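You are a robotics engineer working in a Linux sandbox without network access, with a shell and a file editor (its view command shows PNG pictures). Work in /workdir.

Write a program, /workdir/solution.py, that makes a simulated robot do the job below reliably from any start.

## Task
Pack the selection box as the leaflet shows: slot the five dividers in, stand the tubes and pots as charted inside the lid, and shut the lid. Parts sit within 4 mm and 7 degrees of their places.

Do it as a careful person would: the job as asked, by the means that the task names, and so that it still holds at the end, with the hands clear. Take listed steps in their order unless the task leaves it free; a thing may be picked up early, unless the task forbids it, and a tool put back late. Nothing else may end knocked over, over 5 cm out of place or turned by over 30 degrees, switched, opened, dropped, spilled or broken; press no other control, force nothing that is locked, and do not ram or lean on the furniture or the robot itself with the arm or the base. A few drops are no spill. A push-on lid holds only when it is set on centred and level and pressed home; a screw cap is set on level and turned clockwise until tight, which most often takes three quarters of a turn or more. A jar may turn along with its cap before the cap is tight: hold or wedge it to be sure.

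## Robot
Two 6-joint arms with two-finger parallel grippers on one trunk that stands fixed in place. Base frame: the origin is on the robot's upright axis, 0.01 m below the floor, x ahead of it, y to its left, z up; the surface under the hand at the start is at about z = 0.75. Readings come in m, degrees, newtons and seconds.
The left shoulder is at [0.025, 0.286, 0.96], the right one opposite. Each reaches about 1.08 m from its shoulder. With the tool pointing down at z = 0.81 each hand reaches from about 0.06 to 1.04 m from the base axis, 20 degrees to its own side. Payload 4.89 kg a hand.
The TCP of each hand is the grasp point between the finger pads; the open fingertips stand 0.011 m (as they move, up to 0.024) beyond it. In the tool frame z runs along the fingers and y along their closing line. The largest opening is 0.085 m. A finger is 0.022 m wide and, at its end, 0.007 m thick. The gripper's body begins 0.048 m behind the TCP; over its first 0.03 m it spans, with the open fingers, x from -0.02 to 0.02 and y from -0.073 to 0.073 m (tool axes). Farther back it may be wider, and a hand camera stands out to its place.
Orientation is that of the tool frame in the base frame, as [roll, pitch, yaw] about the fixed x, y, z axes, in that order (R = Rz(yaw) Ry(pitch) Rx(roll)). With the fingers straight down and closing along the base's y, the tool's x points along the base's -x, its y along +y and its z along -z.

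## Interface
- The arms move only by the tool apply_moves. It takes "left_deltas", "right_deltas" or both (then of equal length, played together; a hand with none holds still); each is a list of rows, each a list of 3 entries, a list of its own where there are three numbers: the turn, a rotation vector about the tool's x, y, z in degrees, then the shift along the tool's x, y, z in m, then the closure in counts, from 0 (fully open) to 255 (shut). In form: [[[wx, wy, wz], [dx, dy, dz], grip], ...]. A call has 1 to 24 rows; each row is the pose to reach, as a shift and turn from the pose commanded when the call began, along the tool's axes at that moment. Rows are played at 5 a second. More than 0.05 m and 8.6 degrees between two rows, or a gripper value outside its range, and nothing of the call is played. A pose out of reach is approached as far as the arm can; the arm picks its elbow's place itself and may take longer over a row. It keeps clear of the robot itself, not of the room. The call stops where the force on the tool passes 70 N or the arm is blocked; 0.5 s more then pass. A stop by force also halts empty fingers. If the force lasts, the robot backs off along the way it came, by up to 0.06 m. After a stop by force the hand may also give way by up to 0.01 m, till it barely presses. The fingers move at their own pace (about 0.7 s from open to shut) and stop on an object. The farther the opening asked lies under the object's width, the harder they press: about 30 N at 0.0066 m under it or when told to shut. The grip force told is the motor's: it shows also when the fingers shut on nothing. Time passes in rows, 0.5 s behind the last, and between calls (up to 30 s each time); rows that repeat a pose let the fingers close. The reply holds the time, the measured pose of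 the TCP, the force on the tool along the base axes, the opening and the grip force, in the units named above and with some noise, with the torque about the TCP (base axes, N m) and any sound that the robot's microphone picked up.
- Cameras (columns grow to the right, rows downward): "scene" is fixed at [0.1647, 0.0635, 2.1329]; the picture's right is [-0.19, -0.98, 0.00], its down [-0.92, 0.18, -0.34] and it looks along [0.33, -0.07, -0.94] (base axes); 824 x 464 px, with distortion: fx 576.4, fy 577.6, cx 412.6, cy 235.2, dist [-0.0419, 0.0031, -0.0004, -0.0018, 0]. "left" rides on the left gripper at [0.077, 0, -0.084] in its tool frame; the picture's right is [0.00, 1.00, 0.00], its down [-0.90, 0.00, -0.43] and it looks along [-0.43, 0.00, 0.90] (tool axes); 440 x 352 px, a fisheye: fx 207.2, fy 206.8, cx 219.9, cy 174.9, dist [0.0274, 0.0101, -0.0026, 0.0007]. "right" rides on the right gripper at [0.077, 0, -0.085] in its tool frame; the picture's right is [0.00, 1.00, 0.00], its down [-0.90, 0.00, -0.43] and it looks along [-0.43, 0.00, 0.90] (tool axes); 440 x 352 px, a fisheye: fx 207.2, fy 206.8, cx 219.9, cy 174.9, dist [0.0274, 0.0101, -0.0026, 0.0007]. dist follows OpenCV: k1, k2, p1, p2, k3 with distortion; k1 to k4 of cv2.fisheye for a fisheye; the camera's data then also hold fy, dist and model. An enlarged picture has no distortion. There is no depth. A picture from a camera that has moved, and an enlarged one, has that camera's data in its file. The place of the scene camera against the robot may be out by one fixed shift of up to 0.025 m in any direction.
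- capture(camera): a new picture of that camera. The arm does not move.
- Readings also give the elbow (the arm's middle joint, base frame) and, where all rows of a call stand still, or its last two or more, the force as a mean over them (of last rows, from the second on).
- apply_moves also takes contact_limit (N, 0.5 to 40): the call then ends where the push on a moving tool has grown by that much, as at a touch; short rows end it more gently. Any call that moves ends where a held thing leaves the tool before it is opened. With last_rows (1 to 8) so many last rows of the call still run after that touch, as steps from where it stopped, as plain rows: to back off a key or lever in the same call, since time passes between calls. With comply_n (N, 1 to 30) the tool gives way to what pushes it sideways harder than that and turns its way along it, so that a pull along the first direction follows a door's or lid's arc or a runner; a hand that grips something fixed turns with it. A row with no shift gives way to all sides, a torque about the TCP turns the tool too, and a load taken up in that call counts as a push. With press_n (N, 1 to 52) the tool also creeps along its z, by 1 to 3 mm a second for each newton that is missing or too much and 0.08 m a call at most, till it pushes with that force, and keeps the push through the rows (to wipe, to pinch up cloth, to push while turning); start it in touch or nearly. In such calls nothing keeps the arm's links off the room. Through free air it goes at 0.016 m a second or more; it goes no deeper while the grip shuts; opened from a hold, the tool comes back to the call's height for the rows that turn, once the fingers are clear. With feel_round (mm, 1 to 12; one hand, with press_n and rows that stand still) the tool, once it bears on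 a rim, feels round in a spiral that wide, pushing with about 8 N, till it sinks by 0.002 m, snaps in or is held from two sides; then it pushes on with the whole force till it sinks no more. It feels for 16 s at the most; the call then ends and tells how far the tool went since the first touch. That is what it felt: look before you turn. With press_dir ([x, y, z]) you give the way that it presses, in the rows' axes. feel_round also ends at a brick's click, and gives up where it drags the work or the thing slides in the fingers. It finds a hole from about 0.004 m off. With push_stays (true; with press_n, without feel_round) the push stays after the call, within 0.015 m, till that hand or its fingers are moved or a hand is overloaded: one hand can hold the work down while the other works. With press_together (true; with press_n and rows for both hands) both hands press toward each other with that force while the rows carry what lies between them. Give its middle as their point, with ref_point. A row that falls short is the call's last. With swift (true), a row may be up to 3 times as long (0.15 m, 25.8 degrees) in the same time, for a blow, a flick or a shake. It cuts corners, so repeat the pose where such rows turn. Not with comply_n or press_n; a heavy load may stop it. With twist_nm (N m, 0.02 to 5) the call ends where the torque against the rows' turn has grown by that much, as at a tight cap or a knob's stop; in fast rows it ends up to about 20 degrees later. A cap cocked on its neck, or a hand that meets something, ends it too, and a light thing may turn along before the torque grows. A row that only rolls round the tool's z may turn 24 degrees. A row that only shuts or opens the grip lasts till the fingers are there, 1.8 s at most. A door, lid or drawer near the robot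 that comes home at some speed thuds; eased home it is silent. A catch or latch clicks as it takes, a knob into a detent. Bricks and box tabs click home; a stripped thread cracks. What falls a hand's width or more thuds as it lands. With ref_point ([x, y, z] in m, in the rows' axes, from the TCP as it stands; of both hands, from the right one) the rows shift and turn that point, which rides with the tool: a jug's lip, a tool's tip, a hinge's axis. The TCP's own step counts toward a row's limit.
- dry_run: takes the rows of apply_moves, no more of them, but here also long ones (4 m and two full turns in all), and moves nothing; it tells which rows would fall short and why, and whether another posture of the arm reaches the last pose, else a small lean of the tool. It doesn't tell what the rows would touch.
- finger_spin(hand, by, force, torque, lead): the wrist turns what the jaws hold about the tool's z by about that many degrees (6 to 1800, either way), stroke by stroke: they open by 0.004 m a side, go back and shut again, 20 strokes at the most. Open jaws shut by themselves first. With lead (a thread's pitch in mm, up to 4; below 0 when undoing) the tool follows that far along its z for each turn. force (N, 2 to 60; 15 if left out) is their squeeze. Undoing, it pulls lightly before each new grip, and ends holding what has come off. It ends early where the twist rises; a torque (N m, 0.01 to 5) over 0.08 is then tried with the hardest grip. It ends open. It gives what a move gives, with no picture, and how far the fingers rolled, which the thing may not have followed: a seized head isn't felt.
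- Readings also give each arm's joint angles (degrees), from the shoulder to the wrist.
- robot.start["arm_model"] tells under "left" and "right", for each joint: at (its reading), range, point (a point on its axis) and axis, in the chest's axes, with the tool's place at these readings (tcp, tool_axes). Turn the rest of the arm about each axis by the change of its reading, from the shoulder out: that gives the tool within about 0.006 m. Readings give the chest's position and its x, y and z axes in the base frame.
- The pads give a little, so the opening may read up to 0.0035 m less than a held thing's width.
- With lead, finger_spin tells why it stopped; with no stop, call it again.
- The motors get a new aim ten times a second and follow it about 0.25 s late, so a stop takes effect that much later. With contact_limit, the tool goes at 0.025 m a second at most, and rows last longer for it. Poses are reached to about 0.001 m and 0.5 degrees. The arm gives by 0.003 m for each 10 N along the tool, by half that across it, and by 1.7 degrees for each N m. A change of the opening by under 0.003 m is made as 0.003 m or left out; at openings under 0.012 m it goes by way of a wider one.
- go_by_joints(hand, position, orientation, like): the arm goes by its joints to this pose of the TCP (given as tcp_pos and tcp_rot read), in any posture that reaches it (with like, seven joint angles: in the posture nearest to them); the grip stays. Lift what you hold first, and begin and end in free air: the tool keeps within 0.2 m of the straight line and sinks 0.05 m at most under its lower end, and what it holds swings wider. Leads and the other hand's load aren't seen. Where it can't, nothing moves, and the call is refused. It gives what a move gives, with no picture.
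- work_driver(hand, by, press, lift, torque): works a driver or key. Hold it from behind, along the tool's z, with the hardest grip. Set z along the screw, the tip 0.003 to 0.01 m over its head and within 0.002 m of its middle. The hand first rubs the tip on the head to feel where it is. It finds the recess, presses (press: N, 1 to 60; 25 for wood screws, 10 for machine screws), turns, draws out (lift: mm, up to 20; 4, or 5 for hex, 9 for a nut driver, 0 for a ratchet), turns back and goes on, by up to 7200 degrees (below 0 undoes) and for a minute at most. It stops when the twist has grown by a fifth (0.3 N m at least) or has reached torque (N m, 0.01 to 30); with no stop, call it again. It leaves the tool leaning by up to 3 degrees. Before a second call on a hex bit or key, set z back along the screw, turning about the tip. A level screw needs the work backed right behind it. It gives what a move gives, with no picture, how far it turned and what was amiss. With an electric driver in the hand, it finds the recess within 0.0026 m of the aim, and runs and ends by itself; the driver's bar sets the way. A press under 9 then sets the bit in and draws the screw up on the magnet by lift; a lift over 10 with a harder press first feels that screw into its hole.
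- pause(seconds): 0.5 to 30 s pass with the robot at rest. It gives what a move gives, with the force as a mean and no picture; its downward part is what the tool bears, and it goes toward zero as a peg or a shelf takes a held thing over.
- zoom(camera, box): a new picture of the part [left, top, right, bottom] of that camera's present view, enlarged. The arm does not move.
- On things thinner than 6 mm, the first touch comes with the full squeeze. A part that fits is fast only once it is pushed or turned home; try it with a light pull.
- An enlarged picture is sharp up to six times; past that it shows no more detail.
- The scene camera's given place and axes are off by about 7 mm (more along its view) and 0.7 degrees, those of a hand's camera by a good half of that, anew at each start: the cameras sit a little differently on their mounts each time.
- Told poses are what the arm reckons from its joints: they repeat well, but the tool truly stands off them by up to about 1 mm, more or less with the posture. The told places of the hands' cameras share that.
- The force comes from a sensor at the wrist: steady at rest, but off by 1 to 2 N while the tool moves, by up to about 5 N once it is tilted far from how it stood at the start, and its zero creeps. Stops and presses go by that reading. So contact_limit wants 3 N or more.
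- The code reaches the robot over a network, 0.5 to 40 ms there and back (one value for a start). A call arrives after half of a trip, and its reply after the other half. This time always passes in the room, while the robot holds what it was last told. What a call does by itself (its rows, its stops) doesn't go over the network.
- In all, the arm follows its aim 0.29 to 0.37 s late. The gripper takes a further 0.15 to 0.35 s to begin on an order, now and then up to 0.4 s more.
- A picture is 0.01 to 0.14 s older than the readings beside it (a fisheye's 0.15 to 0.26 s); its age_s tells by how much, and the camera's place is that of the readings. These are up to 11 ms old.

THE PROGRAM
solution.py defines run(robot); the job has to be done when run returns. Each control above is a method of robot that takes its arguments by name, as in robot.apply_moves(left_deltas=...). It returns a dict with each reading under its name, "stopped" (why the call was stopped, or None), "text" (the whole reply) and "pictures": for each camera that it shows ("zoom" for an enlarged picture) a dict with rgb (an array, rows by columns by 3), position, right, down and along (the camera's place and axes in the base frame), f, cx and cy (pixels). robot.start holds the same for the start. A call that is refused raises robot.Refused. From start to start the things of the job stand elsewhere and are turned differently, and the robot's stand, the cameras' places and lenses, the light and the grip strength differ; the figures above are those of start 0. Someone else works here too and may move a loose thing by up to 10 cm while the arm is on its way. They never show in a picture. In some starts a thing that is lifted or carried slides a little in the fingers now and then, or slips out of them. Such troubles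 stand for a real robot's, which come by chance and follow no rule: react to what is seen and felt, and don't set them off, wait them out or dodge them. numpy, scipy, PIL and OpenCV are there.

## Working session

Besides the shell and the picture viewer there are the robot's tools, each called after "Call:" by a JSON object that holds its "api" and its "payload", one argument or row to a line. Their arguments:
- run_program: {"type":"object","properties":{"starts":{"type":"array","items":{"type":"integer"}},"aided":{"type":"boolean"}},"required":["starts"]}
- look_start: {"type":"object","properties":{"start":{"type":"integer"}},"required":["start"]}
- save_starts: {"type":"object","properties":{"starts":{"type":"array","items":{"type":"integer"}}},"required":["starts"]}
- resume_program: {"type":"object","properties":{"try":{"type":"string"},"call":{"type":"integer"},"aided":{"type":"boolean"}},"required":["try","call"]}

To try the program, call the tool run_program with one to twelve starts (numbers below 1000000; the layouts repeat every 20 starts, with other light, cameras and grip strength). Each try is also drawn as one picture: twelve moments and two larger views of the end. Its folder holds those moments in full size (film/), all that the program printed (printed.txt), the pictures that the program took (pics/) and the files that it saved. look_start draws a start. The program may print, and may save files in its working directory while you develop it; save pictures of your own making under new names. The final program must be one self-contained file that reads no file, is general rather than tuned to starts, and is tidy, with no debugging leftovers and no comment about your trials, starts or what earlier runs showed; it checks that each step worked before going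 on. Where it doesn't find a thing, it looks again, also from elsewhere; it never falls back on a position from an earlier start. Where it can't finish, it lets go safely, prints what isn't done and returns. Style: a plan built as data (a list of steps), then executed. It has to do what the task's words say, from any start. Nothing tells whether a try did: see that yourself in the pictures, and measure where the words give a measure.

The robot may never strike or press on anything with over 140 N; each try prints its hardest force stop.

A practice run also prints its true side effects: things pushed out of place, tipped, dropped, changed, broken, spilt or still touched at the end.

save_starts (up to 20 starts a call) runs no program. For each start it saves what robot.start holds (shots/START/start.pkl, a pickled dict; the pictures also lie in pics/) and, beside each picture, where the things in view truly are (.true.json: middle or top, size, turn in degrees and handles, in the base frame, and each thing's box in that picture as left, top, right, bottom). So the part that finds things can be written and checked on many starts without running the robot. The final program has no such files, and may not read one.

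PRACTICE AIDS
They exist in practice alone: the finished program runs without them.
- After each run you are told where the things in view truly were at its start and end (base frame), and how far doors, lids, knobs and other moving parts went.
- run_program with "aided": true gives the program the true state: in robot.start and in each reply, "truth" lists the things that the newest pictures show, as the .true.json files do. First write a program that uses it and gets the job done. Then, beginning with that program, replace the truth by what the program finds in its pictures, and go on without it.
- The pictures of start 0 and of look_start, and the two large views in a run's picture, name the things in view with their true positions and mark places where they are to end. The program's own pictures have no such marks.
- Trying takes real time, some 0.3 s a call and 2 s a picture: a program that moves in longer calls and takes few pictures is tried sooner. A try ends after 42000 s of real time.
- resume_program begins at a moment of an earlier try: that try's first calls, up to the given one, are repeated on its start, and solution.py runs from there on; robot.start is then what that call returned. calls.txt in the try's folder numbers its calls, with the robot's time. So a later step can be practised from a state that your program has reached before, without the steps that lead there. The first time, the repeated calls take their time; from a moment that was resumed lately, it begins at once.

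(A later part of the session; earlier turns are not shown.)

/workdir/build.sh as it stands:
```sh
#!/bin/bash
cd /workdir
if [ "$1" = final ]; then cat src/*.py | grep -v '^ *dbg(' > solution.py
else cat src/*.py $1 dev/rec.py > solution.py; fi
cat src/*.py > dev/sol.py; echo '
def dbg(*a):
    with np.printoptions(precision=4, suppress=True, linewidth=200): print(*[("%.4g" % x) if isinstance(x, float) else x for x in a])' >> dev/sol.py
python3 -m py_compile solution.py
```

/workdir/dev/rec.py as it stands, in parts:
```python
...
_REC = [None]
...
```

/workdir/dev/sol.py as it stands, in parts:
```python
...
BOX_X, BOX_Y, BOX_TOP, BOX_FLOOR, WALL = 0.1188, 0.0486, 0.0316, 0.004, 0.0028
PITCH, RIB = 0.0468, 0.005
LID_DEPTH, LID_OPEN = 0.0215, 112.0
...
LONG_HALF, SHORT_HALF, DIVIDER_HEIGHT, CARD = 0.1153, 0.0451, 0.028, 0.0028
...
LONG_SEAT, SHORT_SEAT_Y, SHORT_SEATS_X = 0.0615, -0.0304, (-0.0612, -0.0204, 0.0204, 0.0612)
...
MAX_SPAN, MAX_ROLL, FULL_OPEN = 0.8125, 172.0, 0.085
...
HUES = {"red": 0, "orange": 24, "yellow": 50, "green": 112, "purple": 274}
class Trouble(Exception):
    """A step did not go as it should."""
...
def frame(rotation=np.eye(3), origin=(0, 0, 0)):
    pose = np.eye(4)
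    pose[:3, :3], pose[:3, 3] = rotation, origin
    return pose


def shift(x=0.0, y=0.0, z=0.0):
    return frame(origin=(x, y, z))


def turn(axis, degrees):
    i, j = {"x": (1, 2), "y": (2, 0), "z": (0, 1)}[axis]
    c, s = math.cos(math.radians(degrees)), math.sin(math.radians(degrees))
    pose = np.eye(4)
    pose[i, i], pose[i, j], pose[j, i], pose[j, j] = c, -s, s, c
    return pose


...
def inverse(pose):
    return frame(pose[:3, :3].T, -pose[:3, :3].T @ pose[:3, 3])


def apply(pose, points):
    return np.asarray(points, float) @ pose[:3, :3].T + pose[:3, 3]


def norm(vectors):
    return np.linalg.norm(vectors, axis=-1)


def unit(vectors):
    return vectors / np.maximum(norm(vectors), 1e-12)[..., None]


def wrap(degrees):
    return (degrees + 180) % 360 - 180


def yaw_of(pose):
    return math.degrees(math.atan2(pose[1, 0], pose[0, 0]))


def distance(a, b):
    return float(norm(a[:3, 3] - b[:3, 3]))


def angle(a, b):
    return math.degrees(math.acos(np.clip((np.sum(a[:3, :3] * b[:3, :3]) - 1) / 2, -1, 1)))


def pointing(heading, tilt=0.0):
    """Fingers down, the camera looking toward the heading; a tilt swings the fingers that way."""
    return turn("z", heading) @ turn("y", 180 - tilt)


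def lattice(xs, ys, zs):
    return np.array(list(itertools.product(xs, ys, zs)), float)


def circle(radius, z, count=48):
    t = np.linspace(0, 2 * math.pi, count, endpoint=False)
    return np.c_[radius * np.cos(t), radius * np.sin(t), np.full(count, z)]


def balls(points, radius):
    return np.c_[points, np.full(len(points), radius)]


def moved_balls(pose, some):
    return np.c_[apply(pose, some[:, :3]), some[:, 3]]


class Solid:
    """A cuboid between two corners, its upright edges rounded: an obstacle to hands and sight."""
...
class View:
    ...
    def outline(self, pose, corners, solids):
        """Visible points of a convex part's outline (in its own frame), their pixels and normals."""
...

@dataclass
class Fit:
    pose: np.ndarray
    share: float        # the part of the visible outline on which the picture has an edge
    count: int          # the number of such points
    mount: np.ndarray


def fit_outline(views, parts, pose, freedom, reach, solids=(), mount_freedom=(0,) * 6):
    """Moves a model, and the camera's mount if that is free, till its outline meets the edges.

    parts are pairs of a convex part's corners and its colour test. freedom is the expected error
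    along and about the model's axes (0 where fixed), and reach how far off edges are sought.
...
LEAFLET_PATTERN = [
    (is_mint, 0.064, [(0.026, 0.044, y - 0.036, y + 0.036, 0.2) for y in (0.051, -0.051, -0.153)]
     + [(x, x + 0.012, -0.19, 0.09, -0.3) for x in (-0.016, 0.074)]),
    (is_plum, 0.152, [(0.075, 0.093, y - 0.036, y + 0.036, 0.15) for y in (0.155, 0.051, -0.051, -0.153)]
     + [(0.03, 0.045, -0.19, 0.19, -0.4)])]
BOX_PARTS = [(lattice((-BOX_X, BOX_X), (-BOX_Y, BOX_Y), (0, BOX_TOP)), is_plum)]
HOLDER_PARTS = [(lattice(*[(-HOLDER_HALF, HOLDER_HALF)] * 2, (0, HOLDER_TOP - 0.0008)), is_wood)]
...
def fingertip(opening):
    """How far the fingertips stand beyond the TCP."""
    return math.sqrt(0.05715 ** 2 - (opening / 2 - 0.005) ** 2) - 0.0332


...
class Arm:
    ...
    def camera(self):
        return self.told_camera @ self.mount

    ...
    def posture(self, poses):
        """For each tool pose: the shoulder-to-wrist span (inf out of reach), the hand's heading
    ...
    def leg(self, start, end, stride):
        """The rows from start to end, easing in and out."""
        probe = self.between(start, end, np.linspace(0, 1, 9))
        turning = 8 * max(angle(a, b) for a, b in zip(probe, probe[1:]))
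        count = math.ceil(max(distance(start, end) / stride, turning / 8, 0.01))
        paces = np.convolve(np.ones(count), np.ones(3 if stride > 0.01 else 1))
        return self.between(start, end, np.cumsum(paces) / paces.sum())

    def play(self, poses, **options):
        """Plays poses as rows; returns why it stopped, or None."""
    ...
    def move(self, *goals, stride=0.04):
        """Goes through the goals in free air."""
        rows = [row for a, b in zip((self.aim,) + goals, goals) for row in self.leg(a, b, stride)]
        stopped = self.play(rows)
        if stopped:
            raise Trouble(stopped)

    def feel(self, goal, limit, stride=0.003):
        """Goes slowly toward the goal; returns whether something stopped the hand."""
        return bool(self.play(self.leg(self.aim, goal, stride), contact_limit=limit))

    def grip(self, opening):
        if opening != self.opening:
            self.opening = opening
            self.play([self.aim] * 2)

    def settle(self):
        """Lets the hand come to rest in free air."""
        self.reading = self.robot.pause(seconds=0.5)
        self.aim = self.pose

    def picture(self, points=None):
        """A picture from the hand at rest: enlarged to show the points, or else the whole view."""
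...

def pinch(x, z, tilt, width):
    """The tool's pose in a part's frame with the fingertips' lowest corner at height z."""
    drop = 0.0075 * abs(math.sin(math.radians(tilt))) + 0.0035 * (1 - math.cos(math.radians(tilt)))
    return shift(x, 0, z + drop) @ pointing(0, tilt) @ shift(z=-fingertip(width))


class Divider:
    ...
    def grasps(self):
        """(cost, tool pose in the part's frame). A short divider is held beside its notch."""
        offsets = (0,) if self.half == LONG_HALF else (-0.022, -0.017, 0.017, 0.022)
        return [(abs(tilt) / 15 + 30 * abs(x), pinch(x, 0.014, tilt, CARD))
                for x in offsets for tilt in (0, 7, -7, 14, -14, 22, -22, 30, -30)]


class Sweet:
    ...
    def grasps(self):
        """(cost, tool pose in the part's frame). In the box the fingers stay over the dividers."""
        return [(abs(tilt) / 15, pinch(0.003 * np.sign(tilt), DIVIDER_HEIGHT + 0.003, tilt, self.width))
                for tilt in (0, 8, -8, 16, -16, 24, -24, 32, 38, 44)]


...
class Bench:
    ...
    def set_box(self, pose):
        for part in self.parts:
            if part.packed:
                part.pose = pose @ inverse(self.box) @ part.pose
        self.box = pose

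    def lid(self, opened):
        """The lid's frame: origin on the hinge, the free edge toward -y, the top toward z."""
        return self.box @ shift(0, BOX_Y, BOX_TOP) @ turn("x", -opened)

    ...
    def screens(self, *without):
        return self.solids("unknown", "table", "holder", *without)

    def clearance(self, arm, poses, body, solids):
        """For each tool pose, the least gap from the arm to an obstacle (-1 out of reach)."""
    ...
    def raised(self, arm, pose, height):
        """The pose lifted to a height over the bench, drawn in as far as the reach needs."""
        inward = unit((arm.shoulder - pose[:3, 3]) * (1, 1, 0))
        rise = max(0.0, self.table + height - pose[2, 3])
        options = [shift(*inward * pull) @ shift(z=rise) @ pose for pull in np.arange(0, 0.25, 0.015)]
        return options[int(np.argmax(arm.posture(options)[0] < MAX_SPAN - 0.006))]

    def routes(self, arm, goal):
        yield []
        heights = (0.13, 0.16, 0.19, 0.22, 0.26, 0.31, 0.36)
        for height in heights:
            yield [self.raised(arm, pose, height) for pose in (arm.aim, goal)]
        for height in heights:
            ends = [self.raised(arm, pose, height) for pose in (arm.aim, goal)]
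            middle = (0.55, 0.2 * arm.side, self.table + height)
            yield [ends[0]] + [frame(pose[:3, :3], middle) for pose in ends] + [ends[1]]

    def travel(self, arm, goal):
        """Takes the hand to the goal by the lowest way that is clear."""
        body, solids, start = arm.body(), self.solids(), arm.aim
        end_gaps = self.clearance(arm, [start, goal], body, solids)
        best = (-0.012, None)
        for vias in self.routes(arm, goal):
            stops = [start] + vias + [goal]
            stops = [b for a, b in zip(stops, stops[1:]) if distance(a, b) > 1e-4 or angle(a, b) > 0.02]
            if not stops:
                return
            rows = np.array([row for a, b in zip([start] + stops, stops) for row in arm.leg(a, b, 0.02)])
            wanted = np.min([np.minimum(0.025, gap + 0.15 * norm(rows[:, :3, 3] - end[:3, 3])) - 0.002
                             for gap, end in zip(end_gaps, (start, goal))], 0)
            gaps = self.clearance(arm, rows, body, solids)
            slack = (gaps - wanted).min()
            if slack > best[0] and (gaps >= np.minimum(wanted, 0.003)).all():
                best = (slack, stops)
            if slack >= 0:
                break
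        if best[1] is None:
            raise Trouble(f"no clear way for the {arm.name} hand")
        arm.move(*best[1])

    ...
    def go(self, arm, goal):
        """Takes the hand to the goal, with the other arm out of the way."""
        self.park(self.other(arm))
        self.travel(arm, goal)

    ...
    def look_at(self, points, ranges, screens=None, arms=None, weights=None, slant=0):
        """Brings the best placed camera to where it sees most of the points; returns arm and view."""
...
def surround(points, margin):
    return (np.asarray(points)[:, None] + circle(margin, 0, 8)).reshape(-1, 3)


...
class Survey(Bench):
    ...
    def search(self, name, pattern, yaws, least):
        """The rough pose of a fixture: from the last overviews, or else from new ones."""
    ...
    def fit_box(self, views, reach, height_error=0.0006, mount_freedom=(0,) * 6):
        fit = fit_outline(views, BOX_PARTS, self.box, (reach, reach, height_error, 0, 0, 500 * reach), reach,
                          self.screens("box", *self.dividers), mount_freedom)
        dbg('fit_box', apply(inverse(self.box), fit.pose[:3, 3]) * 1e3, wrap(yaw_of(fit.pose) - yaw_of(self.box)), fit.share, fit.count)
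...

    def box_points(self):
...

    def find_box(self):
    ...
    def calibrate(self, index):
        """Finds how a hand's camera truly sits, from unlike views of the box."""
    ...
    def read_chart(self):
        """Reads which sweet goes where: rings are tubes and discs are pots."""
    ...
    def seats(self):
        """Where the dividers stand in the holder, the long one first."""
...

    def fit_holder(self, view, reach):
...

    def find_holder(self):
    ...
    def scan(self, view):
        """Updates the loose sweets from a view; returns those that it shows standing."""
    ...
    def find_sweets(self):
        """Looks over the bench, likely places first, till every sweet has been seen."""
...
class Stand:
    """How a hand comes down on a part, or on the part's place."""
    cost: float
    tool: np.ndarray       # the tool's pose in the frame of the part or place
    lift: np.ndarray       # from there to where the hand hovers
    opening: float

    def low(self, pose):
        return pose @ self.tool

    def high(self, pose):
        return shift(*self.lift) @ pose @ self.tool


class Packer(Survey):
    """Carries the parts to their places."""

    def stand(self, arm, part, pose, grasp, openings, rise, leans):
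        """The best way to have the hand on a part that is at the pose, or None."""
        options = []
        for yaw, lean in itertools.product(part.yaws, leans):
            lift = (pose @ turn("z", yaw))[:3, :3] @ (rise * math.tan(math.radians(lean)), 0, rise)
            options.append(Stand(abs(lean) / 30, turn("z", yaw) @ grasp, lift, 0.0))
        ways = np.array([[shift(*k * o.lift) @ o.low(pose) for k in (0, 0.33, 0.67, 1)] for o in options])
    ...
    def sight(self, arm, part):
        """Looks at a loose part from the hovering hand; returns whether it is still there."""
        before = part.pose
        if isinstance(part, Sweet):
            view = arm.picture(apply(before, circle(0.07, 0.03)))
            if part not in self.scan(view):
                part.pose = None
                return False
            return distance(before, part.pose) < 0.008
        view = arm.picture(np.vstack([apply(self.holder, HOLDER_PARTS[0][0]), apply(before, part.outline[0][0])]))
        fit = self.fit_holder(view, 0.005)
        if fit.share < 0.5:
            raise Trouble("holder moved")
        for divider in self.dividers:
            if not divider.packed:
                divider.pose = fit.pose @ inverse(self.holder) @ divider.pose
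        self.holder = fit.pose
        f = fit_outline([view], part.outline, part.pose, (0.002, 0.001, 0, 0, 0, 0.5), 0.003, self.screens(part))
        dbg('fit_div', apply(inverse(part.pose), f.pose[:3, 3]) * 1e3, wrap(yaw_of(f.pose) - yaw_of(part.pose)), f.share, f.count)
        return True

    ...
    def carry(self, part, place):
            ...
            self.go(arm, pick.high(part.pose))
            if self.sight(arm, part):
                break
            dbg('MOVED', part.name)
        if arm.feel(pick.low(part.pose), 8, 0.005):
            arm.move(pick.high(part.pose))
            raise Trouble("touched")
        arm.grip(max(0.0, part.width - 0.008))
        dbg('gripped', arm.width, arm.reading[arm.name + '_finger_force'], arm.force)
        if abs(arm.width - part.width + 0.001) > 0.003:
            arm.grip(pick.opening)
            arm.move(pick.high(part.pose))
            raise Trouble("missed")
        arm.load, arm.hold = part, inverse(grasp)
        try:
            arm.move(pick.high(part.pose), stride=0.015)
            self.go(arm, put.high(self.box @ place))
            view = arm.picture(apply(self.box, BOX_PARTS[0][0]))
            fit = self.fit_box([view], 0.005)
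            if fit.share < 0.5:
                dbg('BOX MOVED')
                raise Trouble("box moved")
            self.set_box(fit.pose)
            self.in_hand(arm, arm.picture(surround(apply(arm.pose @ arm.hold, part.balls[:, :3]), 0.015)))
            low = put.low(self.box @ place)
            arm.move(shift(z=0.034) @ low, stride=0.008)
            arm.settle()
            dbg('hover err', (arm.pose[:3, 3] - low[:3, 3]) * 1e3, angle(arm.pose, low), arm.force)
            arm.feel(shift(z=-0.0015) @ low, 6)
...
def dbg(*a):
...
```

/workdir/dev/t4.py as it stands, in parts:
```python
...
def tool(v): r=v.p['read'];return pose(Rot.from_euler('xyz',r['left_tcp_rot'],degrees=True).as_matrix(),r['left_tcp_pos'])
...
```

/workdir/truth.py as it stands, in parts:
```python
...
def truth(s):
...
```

```bash
cd /workdir && python3 - <<'EOF'
import re
s=open('src/40_parts.py').read()
s=s.replace('''def pinch(x, z, tilt, width):
    """The tool's pose in a part's frame with the fingertips' lowest corner at height z."""
    drop = 0.0075 * abs(math.sin(math.radians(tilt))) + 0.0035 * (1 - math.cos(math.radians(tilt)))
    return shift(x, 0, z + drop) @ pointing(0, tilt) @ shift(z=-fingertip(width))
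''','''@dataclass
class Grasp:
    tool: np.ndarray        # the tool's pose in the part's frame
    width: float
    cost: float = 0.0


def pinch(x, z, tilt, width):
    """The tool's pose in a part's frame with the fingertips' lowest corner at height z."""
    drop = 0.0075 * abs(math.sin(math.radians(tilt))) + 0.0035 * (1 - math.cos(math.radians(tilt)))
    return shift(x, 0, z + drop) @ pointing(0, tilt) @ shift(z=-fingertip(width))
''')
s=s.replace('''        """(cost, tool pose in the part's frame). A short divider is held beside its notch."""
        offsets = (0,) if self.half == LONG_HALF else (-0.022, -0.017, 0.017, 0.022)
        return [(abs(tilt) / 15 + 30 * abs(x), pinch(x, 0.014, tilt, CARD))
''','''        """By its faces, beside the notches, best with one end under the camera."""
        offsets = (0, 0.045) if self.half == LONG_HALF else (-0.021, 0.021)
        return [Grasp(pinch(x, 0.013, tilt, CARD), CARD, 20 * abs(self.half + x - 0.07))
''').replace("offsets = (0, 0.045)","offsets = (0, -0.045)")
s=s.replace('''        """(cost, tool pose in the part's frame). In the box the fingers stay over the dividers."""
        return [(abs(tilt) / 15, pinch(0.003 * np.sign(tilt), DIVIDER_HEIGHT + 0.003, tilt, self.width))
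''','''        """By its top, so that in the box the fingers stay over the dividers."""
        return [Grasp(pinch(0.003 * np.sign(tilt), DIVIDER_HEIGHT + 0.003, tilt, self.width), self.width)
''')
open('src/40_parts.py','w').write(s)
s=open('src/50_bench.py').read()
s=s.replace("heights = (0.13, 0.16, 0.19, 0.22, 0.26, 0.31, 0.36)","heights = (0.11, 0.13, 0.16, 0.19, 0.22, 0.26, 0.31, 0.36)").replace("np.minimum(0.025, gap","np.minimum(0.018, gap")
open('src/50_bench.py','w').write(s)
EOF
cat > src/70_pack.py <<'EOF'


# ---------------------------------------------------------------- packing

@dataclass
class Stand:
    """How a hand comes down on a part, or on the part's place."""
    tool: np.ndarray       # the tool's pose in the frame of the part or place
    lift: np.ndarray       # from there to where the hand hovers
    cost: float
    opening: float = 0.0
    heading: float = 0.0

    def low(self, pose):
        return pose @ self.tool

    def high(self, pose):
        return shift(*self.lift) @ pose @ self.tool


class Packer(Survey):
    """Carries the parts to their places."""

    def stands(self, arm, part, pose, grasp, openings, leans=(0,)):
        """The clear ways to have the hand, with this grasp, on the part if it were at the pose."""
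        options = []
        for yaw, lean in itertools.product(part.yaws, leans):
            low = pose @ turn("z", yaw) @ grasp.tool
            across = unit(np.cross(low[:3, 1], (0, 0, 1)))
            lift = 0.05 * (np.cross(across, low[:3, 1]) + math.tan(math.radians(lean)) * across)
            tilt = math.degrees(math.acos(np.clip(-low[2, 2], -1, 1)))
            if tilt < 65:
                options.append(Stand(turn("z", yaw) @ grasp.tool, lift, (abs(lean) + tilt) / 30))
        if not options:
            return []
        ways = np.array([[shift(*k * o.lift) @ o.low(pose) for k in (0, 0.33, 0.67, 1)] for o in options])
        spans, headings, _ = arm.posture(ways.reshape(-1, 4, 4))
        spans, headings = spans.reshape(-1, 4).max(1), headings[::4]
        if not np.isfinite(spans).any():
            return []
        solids, tall = self.solids(part), self.solids(part, "table", "box", "holder", *self.dividers)
        found = []
        for rank, opening in enumerate(openings):
            least, room = (self.clearance(arm, ways.reshape(-1, 4, 4), arm.body(opening), some).reshape(-1, 4).min(1)
                           for some in (solids, tall))
            costs = rank + 0.02 / np.clip(room, 0.001, 0.025) + 100 * np.maximum(spans - 0.8, 0)
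            found += [Stand(o.tool, o.lift, o.cost + costs[k], opening, headings[k])
                      for k, o in enumerate(options) if least[k] > 0.0015]
        return found

    def plan_carry(self, part, source, target):
        """The best (cost, arm, grasp, stand at the source) to carry a part in one grip, or None."""
        best = None
        leans = (0,) if isinstance(part, Divider) else (0, 15, -15)
        for grasp, arm in itertools.product(part.grasps(), self.arms):
            base = grasp.cost + distance(arm.aim, source)
            if best and base + 1.6 + angle(grasp.tool, pointing(0)) / 15 > best[0]:
                continue
            puts = self.stands(arm, part, target, grasp, [part.release_opening])
            picks = puts and self.stands(arm, part, source, grasp, part.pick_openings, leans)
            for pick, put in itertools.product(picks, puts):
                cost = base + pick.cost + put.cost + abs(pick.heading - put.heading) / 60 + abs(put.heading) / 300
                if best is None or cost < best[0]:
                    best = (cost, arm, grasp, pick)
        return best

    def sight(self, arm, part):
        """Looks at a loose part from the hovering hand; returns whether it is still there."""
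        before = part.pose
        if isinstance(part, Sweet):
            view = arm.picture(apply(before, circle(0.07, 0.03)))
            if part not in self.scan(view):
                fit = fit_outline([view], part.outline, before, (0.002, 0.002, 0.0005, 0, 0, 0), 0.003,
                                  self.screens(part))
                dbg('direct', fit.share, fit.count)
                part.pose = fit.pose if fit.share > 0.5 and fit.count > 30 else None
            return part.pose is not None and distance(before, part.pose) < 0.008
        view = arm.picture(np.vstack([apply(self.holder, HOLDER_PARTS[0][0]), apply(before, part.outline[0][0])]))
        fit = self.fit_holder(view, 0.005)
        if fit.share < 0.5:
            self.overviews = []
            self.find_holder()
            return False
        for divider in self.dividers:
            if not divider.packed:
                divider.pose = fit.pose @ inverse(self.holder) @ divider.pose
        self.holder = fit.pose
        f = fit_outline([view], part.outline, part.pose, (0.002, 0.001, 0, 0, 0, 0.5), 0.003, self.screens(part))
        dbg('fit_div', apply(inverse(part.pose), f.pose[:3, 3]) * 1e3, wrap(yaw_of(f.pose) - yaw_of(part.pose)), f.share, f.count)
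        return True

    def pick(self, part, target):
        for _ in range(4):
            if part.pose is None:
                self.find_sweets()
            plan = self.plan_carry(part, part.pose, target)
            if plan is None:
                raise Trouble("no grip")
            cost, arm, grasp, stand = plan
            dbg('PLAN', part.name, arm.name, cost, 'tilt', angle(grasp.tool, pointing(0)), grasp.tool[0, 3], stand.heading, stand.opening)
            arm.opening = stand.opening
            self.go(arm, stand.high(part.pose))
            if self.sight(arm, part):
                break
            dbg('MOVED', part.name)
        else:
            raise Trouble("not found")
        if arm.feel(stand.low(part.pose), 8, 0.005):
            arm.move(stand.high(part.pose))
            raise Trouble("touched")
        arm.grip(max(0.0, grasp.width - 0.008))
        dbg('gripped', arm.width, arm.reading[arm.name + '_finger_force'], arm.force)
        if abs(arm.width - grasp.width + 0.001) > 0.003:
            arm.grip(stand.opening)
            arm.move(stand.high(part.pose))
            raise Trouble("missed")
        arm.load, arm.hold = part, inverse(grasp.tool)
        arm.move(stand.high(part.pose), stride=0.015)
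        return arm

    def put(self, arm, place):
        part = arm.load
        for _ in range(3):
            heading = arm.posture([arm.aim])[1][0]
            stands = self.stands(arm, part, self.box @ place, Grasp(inverse(arm.hold), part.width), [part.release_opening])
            stand = min(stands, key=lambda s: s.cost + abs(s.heading - heading) / 60 + abs(s.heading) / 300)
            self.go(arm, stand.high(self.box @ place))
            view = arm.picture(apply(self.box, BOX_PARTS[0][0]))
            fit = self.fit_box([view], 0.005)
            if fit.share > 0.5:
                break
            dbg('BOX MOVED')
            self.overviews = []
            self.find_box()
        self.set_box(fit.pose)
        view = arm.picture(surround(apply(arm.pose @ arm.hold, part.balls[:, :3]), 0.015))
        view.screen = moved_balls(arm.pose, arm.body(arm.width)[:-1])
        pose = arm.pose @ arm.hold
        f = fit_outline([view], part.outline, pose, (0.003, 0.0005, 0.003, 0.3, 3, 0.3 * isinstance(part, Divider)), 0.006)
        dbg('in_hand', part.name, apply(inverse(pose), f.pose[:3, 3]) * 1e3, Rotation.from_matrix((inverse(pose) @ f.pose)[:3, :3]).as_rotvec(degrees=True), f.share, f.count, 'TRUE', true_off(part, pose))
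        low = stand.low(self.box @ place)
        arm.move(shift(z=0.036) @ low, stride=0.008)
        arm.settle()
        arm.feel(shift(z=-0.002) @ low, 5)
        dbg('seat', (arm.pose[:3, 3] - low[:3, 3]) * 1e3, arm.force, arm.width)
        arm.grip(part.release_opening)
        arm.load, part.pose, part.packed = None, self.box @ place, True
        arm.move(stand.high(part.pose), stride=0.015)
        arm.picture(surround(apply(part.pose, part.balls[:, :3]), 0.03))
        dbg('PLACED', part.name, true_off(part, part.pose))

    def lid_way(self, arm, x, hand):
        """Poses of the shut fingers, turned like the hand, that follow the lid's back as it shuts."""
        body, way = arm.body(0.0), []
        for opened in (LID_OPEN + 6, *range(110, -1, -10)):
            solid = Solid(self.lid(opened), (-BOX_X, -2 * BOX_Y, 0), (BOX_X, 0, LID_DEPTH))
            tips = apply(self.lid(opened), lattice([x], [-0.076], LID_DEPTH + np.arange(0, 0.05, 0.001)))
            poses = np.array([frame(hand[:3, :3], tip) @ shift(z=-fingertip(0)) for tip in tips])
            free = self.clearance(arm, poses, body, [solid]) > -0.0005
            if not free.any():
                return None
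            way.append(poses[free.argmax()])
        return way

    def shut_lid(self):
        options = []
        for tilt in (0, 15, 30, 40):
            for arm, x, heading, sign in itertools.product(self.arms, (0, -0.05, 0.05), range(0, 360, 45), {tilt, -tilt}):
                way = self.lid_way(arm, x, self.box @ pointing(heading, sign))
                if way:
                    way = [shift(z=0.05) @ way[0]] + way + [shift(z=0.06) @ way[-1]]
                    room = self.clearance(arm, way, arm.body(0.0), self.solids("lid", "box", *self.parts)).min()
                    spans, headings, _ = arm.posture(way)
                    if room > 0.012 and spans.max() < MAX_SPAN - 0.004 and np.ptp(headings) < 90:
                        options.append((20 * abs(x) + abs(headings[0]) / 300 + (heading % 180 != 90), arm, way))
            if options:
                break
        _, arm, way = min(options, key=lambda option: option[0])
        dbg('LID', arm.name, tilt, len(options))
        arm.grip(0.0)
        self.go(arm, way[0])
        arm.settle()
        rows = [row for a, b in zip(way, way[1:-1]) for row in arm.leg(a, b, 0.01)]
        stopped = arm.play(rows + [shift(z=-0.003) @ rows[-1]], contact_limit=8)
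        dbg('lid end', stopped, (arm.pose[:3, 3] - rows[-1][:3, 3]) * 1e3, arm.force)
        arm.move(way[-1])
        self.lid_angle = 0
EOF
cat > dev/e3.py <<'EOF'
def run(robot):
    p = Packer(robot)
    p.find_box(); p.calibrate(1); p.calibrate(0); p.find_holder()
    try: p.read_chart()
    except Trouble as e: print(e)
    p.find_sweets()
    steps = [(p.dividers[0], shift(z=BOX_FLOOR))] + [(p.dividers[1 + i], shift((i - 1.5) * PITCH, 0, BOX_FLOOR) @ turn('z', 90)) for i in range(4)]
    steps += [(p.sweets['tube', c], shift((i - 2) * PITCH, PITCH / 2, BOX_FLOOR)) for i, c in enumerate('green purple red orange yellow'.split())]
    steps += [(p.sweets['pot', c], shift((i - 2) * PITCH, -PITCH / 2, BOX_FLOOR)) for i, c in enumerate(HUES)]
    for part, place in steps:
        try: p.put(p.pick(part, p.box @ place), place)
        except Trouble as e:
            print(part.name, str(e)[:70]); dbg('FAIL', part.name, e)
            for arm in p.arms:
                if arm.load:
                    at = arm.pose[:3, 3].copy(); dbg('LOST at', at, arm.width)
                    arm.load = None; part.pose = None; arm.grip(0.06); arm.move(p.raised(arm, arm.aim, 0.25))
                    pts = surround([(at[0], at[1], p.table)], 0.15)
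                    p.look_at(pts, (0.3, 0.38)); dbg('fell', [t for t in _REC[0].log[-1][2].get('truth', []) if part.name.split()[0] in t['name'] and part.name.split()[1] in t['name']])
                    p.look_at(pts, (0.3, 0.38), slant=40)
                    part.pose, part.packed = p.box @ place, True
    p.look_at(p.box_points(), (0.28, 0.35), p.screens('box', *p.parts))
    p.shut_lid()
    p.look_at(p.box_points(), (0.28, 0.35), p.screens('box', 'lid', *p.parts))
EOF
cat >> dev/rec.py <<'EOF'
def true_off(part, pose):
    w = part.name.split()
    T = [t for t in (_REC[0].log[-1][2].get('truth') or []) if w[0] in t['name'] and w[1] in t['name']]
    if not T: return None
    off = [(apply(inverse(pose), t['centre']) - (0, 0, part.height / 2)) * 1e3 for t in T]
    k = int(np.argmin([norm(o) for o in off]))
    return '%s tilt %s' % (np.round(off[k], 1), T[k].get('tilt'))
EOF
./build.sh dev/e3.py; cat > dev/t6.py <<'EOF'
import sys,pickle,time; sys.path[:0]=['dev','.']
from sol import *
import sol
from truth import truth
sol.dbg=lambda *a:None
class R: pass
def setup(s):
    r=R(); r.start=pickle.load(open(f'shots/{s}/start.pkl','rb')); p=Packer(r); T=truth(s)
    b=[t for t in T if t['name']=='selection box'][0]; p.table=b['foot_top_z'][0]; p.box=shift(*b['centre'][:2],p.table)@turn('z',b['yaw'])
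    l=[t for t in T if t['name']=='long divider'][0]; p.holder=shift(*l['centre'][:2],p.table)@turn('z',l['yaw'])@shift(y=-LONG_SEAT)
    p.leaflet=p.search("leaflet", LEAFLET_PATTERN, range(-45, 46, 3), 0.45)
    for d,x in zip(p.dividers,p.seats()): d.pose=x
    for t in T:
        w=t['name'].split()
        if (w[-1],w[0]) in p.sweets and len(w)==3: p.sweets[w[-1],w[0]].pose=shift(*t['centre'][:2],p.table)
    steps = [(p.dividers[0], shift(z=BOX_FLOOR))] + [(p.dividers[1 + i], shift((i - 1.5) * PITCH, 0, BOX_FLOOR) @ turn('z', 90)) for i in range(4)]
    steps += [(p.sweets['tube', c], shift((i - 2) * PITCH, PITCH / 2, BOX_FLOOR)) for i, c in enumerate('green purple red orange yellow'.split())]
    steps += [(p.sweets['pot', c], shift((i - 2) * PITCH, -PITCH / 2, BOX_FLOOR)) for i, c in enumerate(HUES)]
    return p,steps
if __name__=='__main__':
  for s in range(20):
    p,steps=setup(s); t=time.time(); o=[]
    for part,place in steps:
        if part.pose is None: o.append('?'); continue
        pl=p.plan_carry(part,part.pose,p.box@place)
        o.append('--' if pl is None else '%s%d:%.0f'%(pl[1].name[0],round(angle(pl[2].tool,pointing(0))),pl[0]))
        part.pose=p.box@place
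    print(s,' '.join(o),'%.0fs'%(time.time()-t))
EOF
python3 dev/t6.py
```

```text
0 l0:3 l0:3 l0:3 l0:3 l0:3 r0:3 r8:5 r8:5 r8:5 r8:5 r0:3 r8:5 l0:4 l0:4 r0:4 13s
1 l0:3 l0:3 l0:3 l0:3 l7:3 r0:2 r8:5 r8:5 r8:5 r8:7 r8:3 l0:4 r16:5 ? r0:2 8s
2 l0:3 l0:3 l0:3 l0:3 l0:3 r0:2 r8:5 r8:5 r8:5 r8:5 r0:2 ? r0:3 r0:4 r0:5 10s
3 l0:4 l7:4 l7:4 l0:4 r22:9 r0:3 l8:5 r8:5 r8:5 r8:6 r0:2 r0:4 r0:4 r0:4 r0:4 12s
4 l0:4 l7:4 l7:4 l0:4 l0:4 l0:3 r8:5 r8:5 r8:5 r8:5 r0:2 r0:4 l0:4 r0:4 l0:4 13s
5 l0:3 l0:3 l0:3 l0:3 l0:3 r0:3 l8:6 r8:5 l8:5 r8:5 r8:3 r0:4 r0:4 l24:6 r0:4 14s
6 l0:3 l7:2 l7:2 l7:2 l7:2 l0:3 r8:5 l8:5 r8:5 r8:5 r0:2 r0:4 r0:4 r0:4 l0:4 13s
7 l0:4 l0:3 l0:3 l0:3 l0:3 r0:3 l24:7 r0:5 r8:5 r8:6 r0:2 -- r38:6 l0:4 r0:4 10s
8 l0:3 l7:3 l7:3 l7:3 l7:3 r0:3 r24:7 r8:5 r8:6 r8:5 r0:2 r0:4 r0:4 r0:4 l8:4 10s
9 l0:3 l0:3 l0:3 l0:3 l0:3 r0:3 r8:5 l8:5 r8:5 r8:5 r8:3 r0:4 r0:4 r0:4 r0:4 13s
10 l0:4 l7:4 l7:4 l7:4 l7:4 r0:3 r8:5 r8:5 r8:5 l8:5 r0:2 r8:5 r0:4 r16:7 l0:4 15s
11 l0:3 l0:3 l0:3 l0:3 l7:3 r24:4 l8:6 r8:6 l8:5 r24:6 ? r0:2 r32:9 l0:4 r0:4 9s
12 l0:3 l0:3 l0:3 l0:3 l0:3 l0:3 r8:6 l8:9 r8:5 r8:5 l0:2 r0:4 r0:4 r0:4 r0:4 13s
13 r7:4 -- r22:6 r0:4 r7:3 r0:2 r8:5 r8:5 r8:5 r8:5 r0:2 r16:7 r8:4 r0:4 r0:4 10s
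14 l0:4 l7:4 l0:4 l22:6 l22:15 l0:3 r8:5 r8:6 r8:5 r8:5 r0:2 r0:4 r0:4 r0:4 r0:4 12s
15 l0:3 l0:4 l0:4 l0:3 l7:3 r0:3 r8:5 r8:5 r8:5 r8:5 r0:2 r0:4 r0:4 r0:4 r24:7 12s
16 l0:3 l7:3 l7:3 l7:3 l7:3 r0:3 r8:6 r8:5 l8:6 r8:5 r0:2 r8:4 r0:4 r0:4 r0:4 13s
17 l0:3 l0:3 l0:3 l0:3 l0:3 r0:3 r8:5 r8:5 r8:5 r0:6 r0:2 ? r0:2 r0:4 l8:5 11s
18 l0:3 l0:3 l0:3 l0:3 l0:3 l0:3 ? l8:3 l38:13 l8:5 l0:2 l0:3 l0:4 l0:4 r0:4 7s
19 l0:3 l0:3 l0:3 l0:3 l0:3 r0:2 ? l0:2 r8:5 ? r0:2 r0:2 r0:4 r0:4 r0:3 6s
```

Call:
{"api": "run_program", "payload": {
  "starts": [0,1,3],
  "aided": true
}}

```text
start 0: the program ran to its end; ended at 534 s after 342 calls; force stops 0; side effects: none; picture: runs/009_start0/film.png
truly, at the start (base frame, m): selection box middle [0.678, 0.041, 0.766], turned -65.0 degrees; long divider middle [0.593, 0.343, 0.772], turned -50.0 degrees; short divider middle [0.483, 0.332, 0.772], turned 40.0 degrees; short divider middle [0.509, 0.3, 0.772], turned 40.0 degrees; short divider middle [0.535, 0.269, 0.772], turned 40.0 degrees; short divider middle [0.562, 0.237, 0.772], turned 40.0 degrees; green straw tube middle [0.721, -0.143, 0.772], turned -11.0 degrees; purple straw tube middle [0.723, -0.264, 0.772], turned 171.0 degrees; red straw tube middle [0.786, -0.223, 0.772], turned 132.0 degrees; orange straw tube middle [0.503, -0.286, 0.772], turned -143.0 degrees; yellow straw tube middle [0.82, -0.113, 0.772], turned -83.0 degrees; red sherbet pot middle [0.661, -0.216, 0.771], turned -73.0 degrees; orange sherbet pot middle [0.952, -0.147, 0.771], turned -155.0 degrees; yellow sherbet pot middle [0.526, 0.015, 0.771], turned -107.0 degrees; green sherbet pot middle [0.533, 0.133, 0.771], turned -134.0 degrees; purple sherbet pot middle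 [0.644, -0.15, 0.771], turned 120.0 degrees
truly, at the end (base frame, m): selection box middle [0.678, 0.039, 0.766], turned -65.0 degrees; long divider middle [0.678, 0.039, 0.768], turned -65.0 degrees; short divider middle [0.649, 0.103, 0.768], turned 25.0 degrees; short divider middle [0.669, 0.06, 0.768], turned 25.0 degrees; short divider middle [0.688, 0.018, 0.768], turned 25.0 degrees; short divider middle [0.709, -0.024, 0.768], turned 25.0 degrees; green straw tube middle [0.659, 0.134, 0.776], turned -17.0 degrees; purple straw tube middle [0.68, 0.092, 0.776], turned 165.0 degrees; red straw tube middle [0.7, 0.049, 0.776], turned 127.0 degrees; orange straw tube middle [0.72, 0.007, 0.776], turned -148.0 degrees; yellow straw tube middle [0.739, -0.034, 0.776], turned -88.0 degrees; red sherbet pot middle [0.661, -0.216, 0.771], turned -73.0 degrees; yellow sherbet pot middle [0.526, 0.015, 0.771], turned -107.0 degrees; green sherbet pot middle [0.677, -0.013, 0.775], turned -140.0 degrees; purple sherbet pot middle [0.644, -0.15, 0.771], turned 120.0 degrees; selection box lid middle [0.678, 0.039, 0.799], turned to -0.0 degrees (shut 0.0, open 112.0)
truly, parts that move: selection box lid turns from 0 (shut) to 112 (open) degrees: -0 at the start, -0 to -0 on the way, -0 at the end
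red pot not found
yellow pot not found
purple pot not found

start 1: the program ran to its end; ended at 665 s after 406 calls; force stops 0; side effects: none; picture: runs/009_start1/film.png
truly, at the start (base frame, m): selection box middle [0.779, -0.068, 0.765], turned -94.0 degrees; long divider middle [0.821, 0.214, 0.771], turned -84.0 degrees; short divider middle [0.723, 0.266, 0.771], turned 6.0 degrees; short divider middle [0.727, 0.226, 0.771], turned 6.0 degrees; short divider middle [0.731, 0.185, 0.771], turned 6.0 degrees; short divider middle [0.735, 0.144, 0.771], turned 6.0 degrees; green straw tube middle [0.845, -0.368, 0.771], turned -123.0 degrees; purple straw tube middle [0.649, -0.255, 0.771], turned 81.0 degrees; red straw tube middle [0.844, -0.258, 0.771], turned -89.0 degrees; orange straw tube middle [0.608, -0.327, 0.771], turned -92.0 degrees; yellow straw tube middle [0.924, -0.097, 0.771], turned 116.0 degrees; red sherbet pot middle [0.953, -0.163, 0.77], turned -124.0 degrees; orange sherbet pot middle [0.895, 0.095, 0.77], turned -71.0 degrees; yellow sherbet pot middle [0.992, -0.305, 0.77], turned -71.0 degrees; purple sherbet pot middle [0.653, -0.004, 0.77], turned -83.0 degrees; divider holder middle [0.759, 0.208, 0.757], turned -84.0 degrees
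truly, at the end (base frame, m): selection box middle [0.781, -0.068, 0.765], turned -95.0 degrees; long divider middle [0.781, -0.068, 0.767], turned -95.0 degrees; short divider middle [0.787, 0.002, 0.767], turned -5.0 degrees; short divider middle [0.783, -0.045, 0.767], turned -5.0 degrees; short divider middle [0.779, -0.091, 0.767], turned -5.0 degrees; short divider middle [0.776, -0.138, 0.767], turned -5.0 degrees; green straw tube middle [0.812, 0.024, 0.775], turned -128.0 degrees; purple straw tube middle [0.809, -0.023, 0.775], turned 76.0 degrees; red straw tube middle [0.805, -0.07, 0.775], turned -109.0 degrees; orange straw tube middle [0.8, -0.117, 0.775], turned -97.0 degrees; yellow straw tube middle [0.924, -0.097, 0.771], turned 116.0 degrees; red sherbet pot middle [0.953, -0.163, 0.77], turned -124.0 degrees; orange sherbet pot middle [0.76, -0.02, 0.774], turned -106.0 degrees; green sherbet pot middle [0.884, 0.014, 0.77], turned -96.0 degrees; purple sherbet pot middle [0.653, -0.004, 0.77], turned -83.0 degrees; selection box lid middle [0.781, -0.068, 0.798], turned to -0.0 degrees (shut 0.0, open 112.0)
truly, parts that move: selection box lid turns from 0 (shut) to 112 (open) degrees: 112 at the start, -0 to 112.7 on the way, -0 at the end
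yellow tube not found
red pot not found
green pot no grip
purple pot not found

start 3: the program ran to its end; ended at 574 s after 367 calls; force stops 0; side effects: none; picture: runs/009_start3/film.png
truly, at the start (base frame, m): selection box middle [0.627, -0.108, 0.757], turned 3.0 degrees; long divider middle [0.664, 0.139, 0.763], turned -64.0 degrees; short divider middle [0.554, 0.153, 0.763], turned 26.0 degrees; short divider middle [0.572, 0.117, 0.763], turned 26.0 degrees; short divider middle [0.591, 0.08, 0.763], turned 26.0 degrees; short divider middle [0.609, 0.043, 0.763], turned 26.0 degrees; green straw tube middle [0.57, -0.193, 0.763], turned -89.0 degrees; purple straw tube middle [0.764, 0.091, 0.763], turned 180.0 degrees; red straw tube middle [0.834, -0.294, 0.763], turned -168.0 degrees; orange straw tube middle [0.788, -0.206, 0.763], turned -19.0 degrees; yellow straw tube middle [0.887, -0.048, 0.763], turned -90.0 degrees; red sherbet pot middle [0.649, -0.367, 0.763], turned 158.0 degrees; orange sherbet pot middle [0.68, -0.224, 0.763], turned -35.0 degrees; yellow sherbet pot middle [0.587, -0.311, 0.763], turned 95.0 degrees; green sherbet pot middle [0.794, -0.397, 0.763], turned 162.0 degrees; purple sherbet pot middle [0.855, -0.173, 0.763], turned -115.0 degrees
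truly, at the end (base frame, m): selection box middle [0.627, -0.107, 0.757], turned 2.0 degrees; long divider middle [0.628, -0.107, 0.759], turned 2.0 degrees; short divider middle [0.557, -0.109, 0.759], turned 93.0 degrees; short divider middle [0.604, -0.107, 0.759], turned 92.0 degrees; short divider middle [0.651, -0.107, 0.759], turned 92.0 degrees; short divider middle [0.698, -0.105, 0.759], turned -88.0 degrees; green straw tube middle [0.532, -0.087, 0.767], turned -86.0 degrees; purple straw tube middle [0.58, -0.085, 0.767], turned -179.0 degrees; red straw tube middle [0.627, -0.083, 0.767], turned -167.0 degrees; orange straw tube middle [0.673, -0.082, 0.767], turned -18.0 degrees; red sherbet pot middle [0.649, -0.367, 0.763], turned 158.0 degrees; orange sherbet pot middle [0.581, -0.131, 0.767], turned -33.0 degrees; yellow sherbet pot middle [0.587, -0.311, 0.763], turned 95.0 degrees; green sherbet pot middle [0.675, -0.127, 0.767], turned 169.0 degrees; purple sherbet pot middle [0.721, -0.126, 0.767], turned -113.0 degrees; selection box lid middle [0.627, -0.107, 0.791], turned to -0.0 degrees (shut 0.0, open 112.0)
truly, parts that move: selection box lid turns from 0 (shut) to 112 (open) degrees: -0 at the start, -0 to -0 on the way, -0 at the end
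red pot not found
yellow pot not found
```

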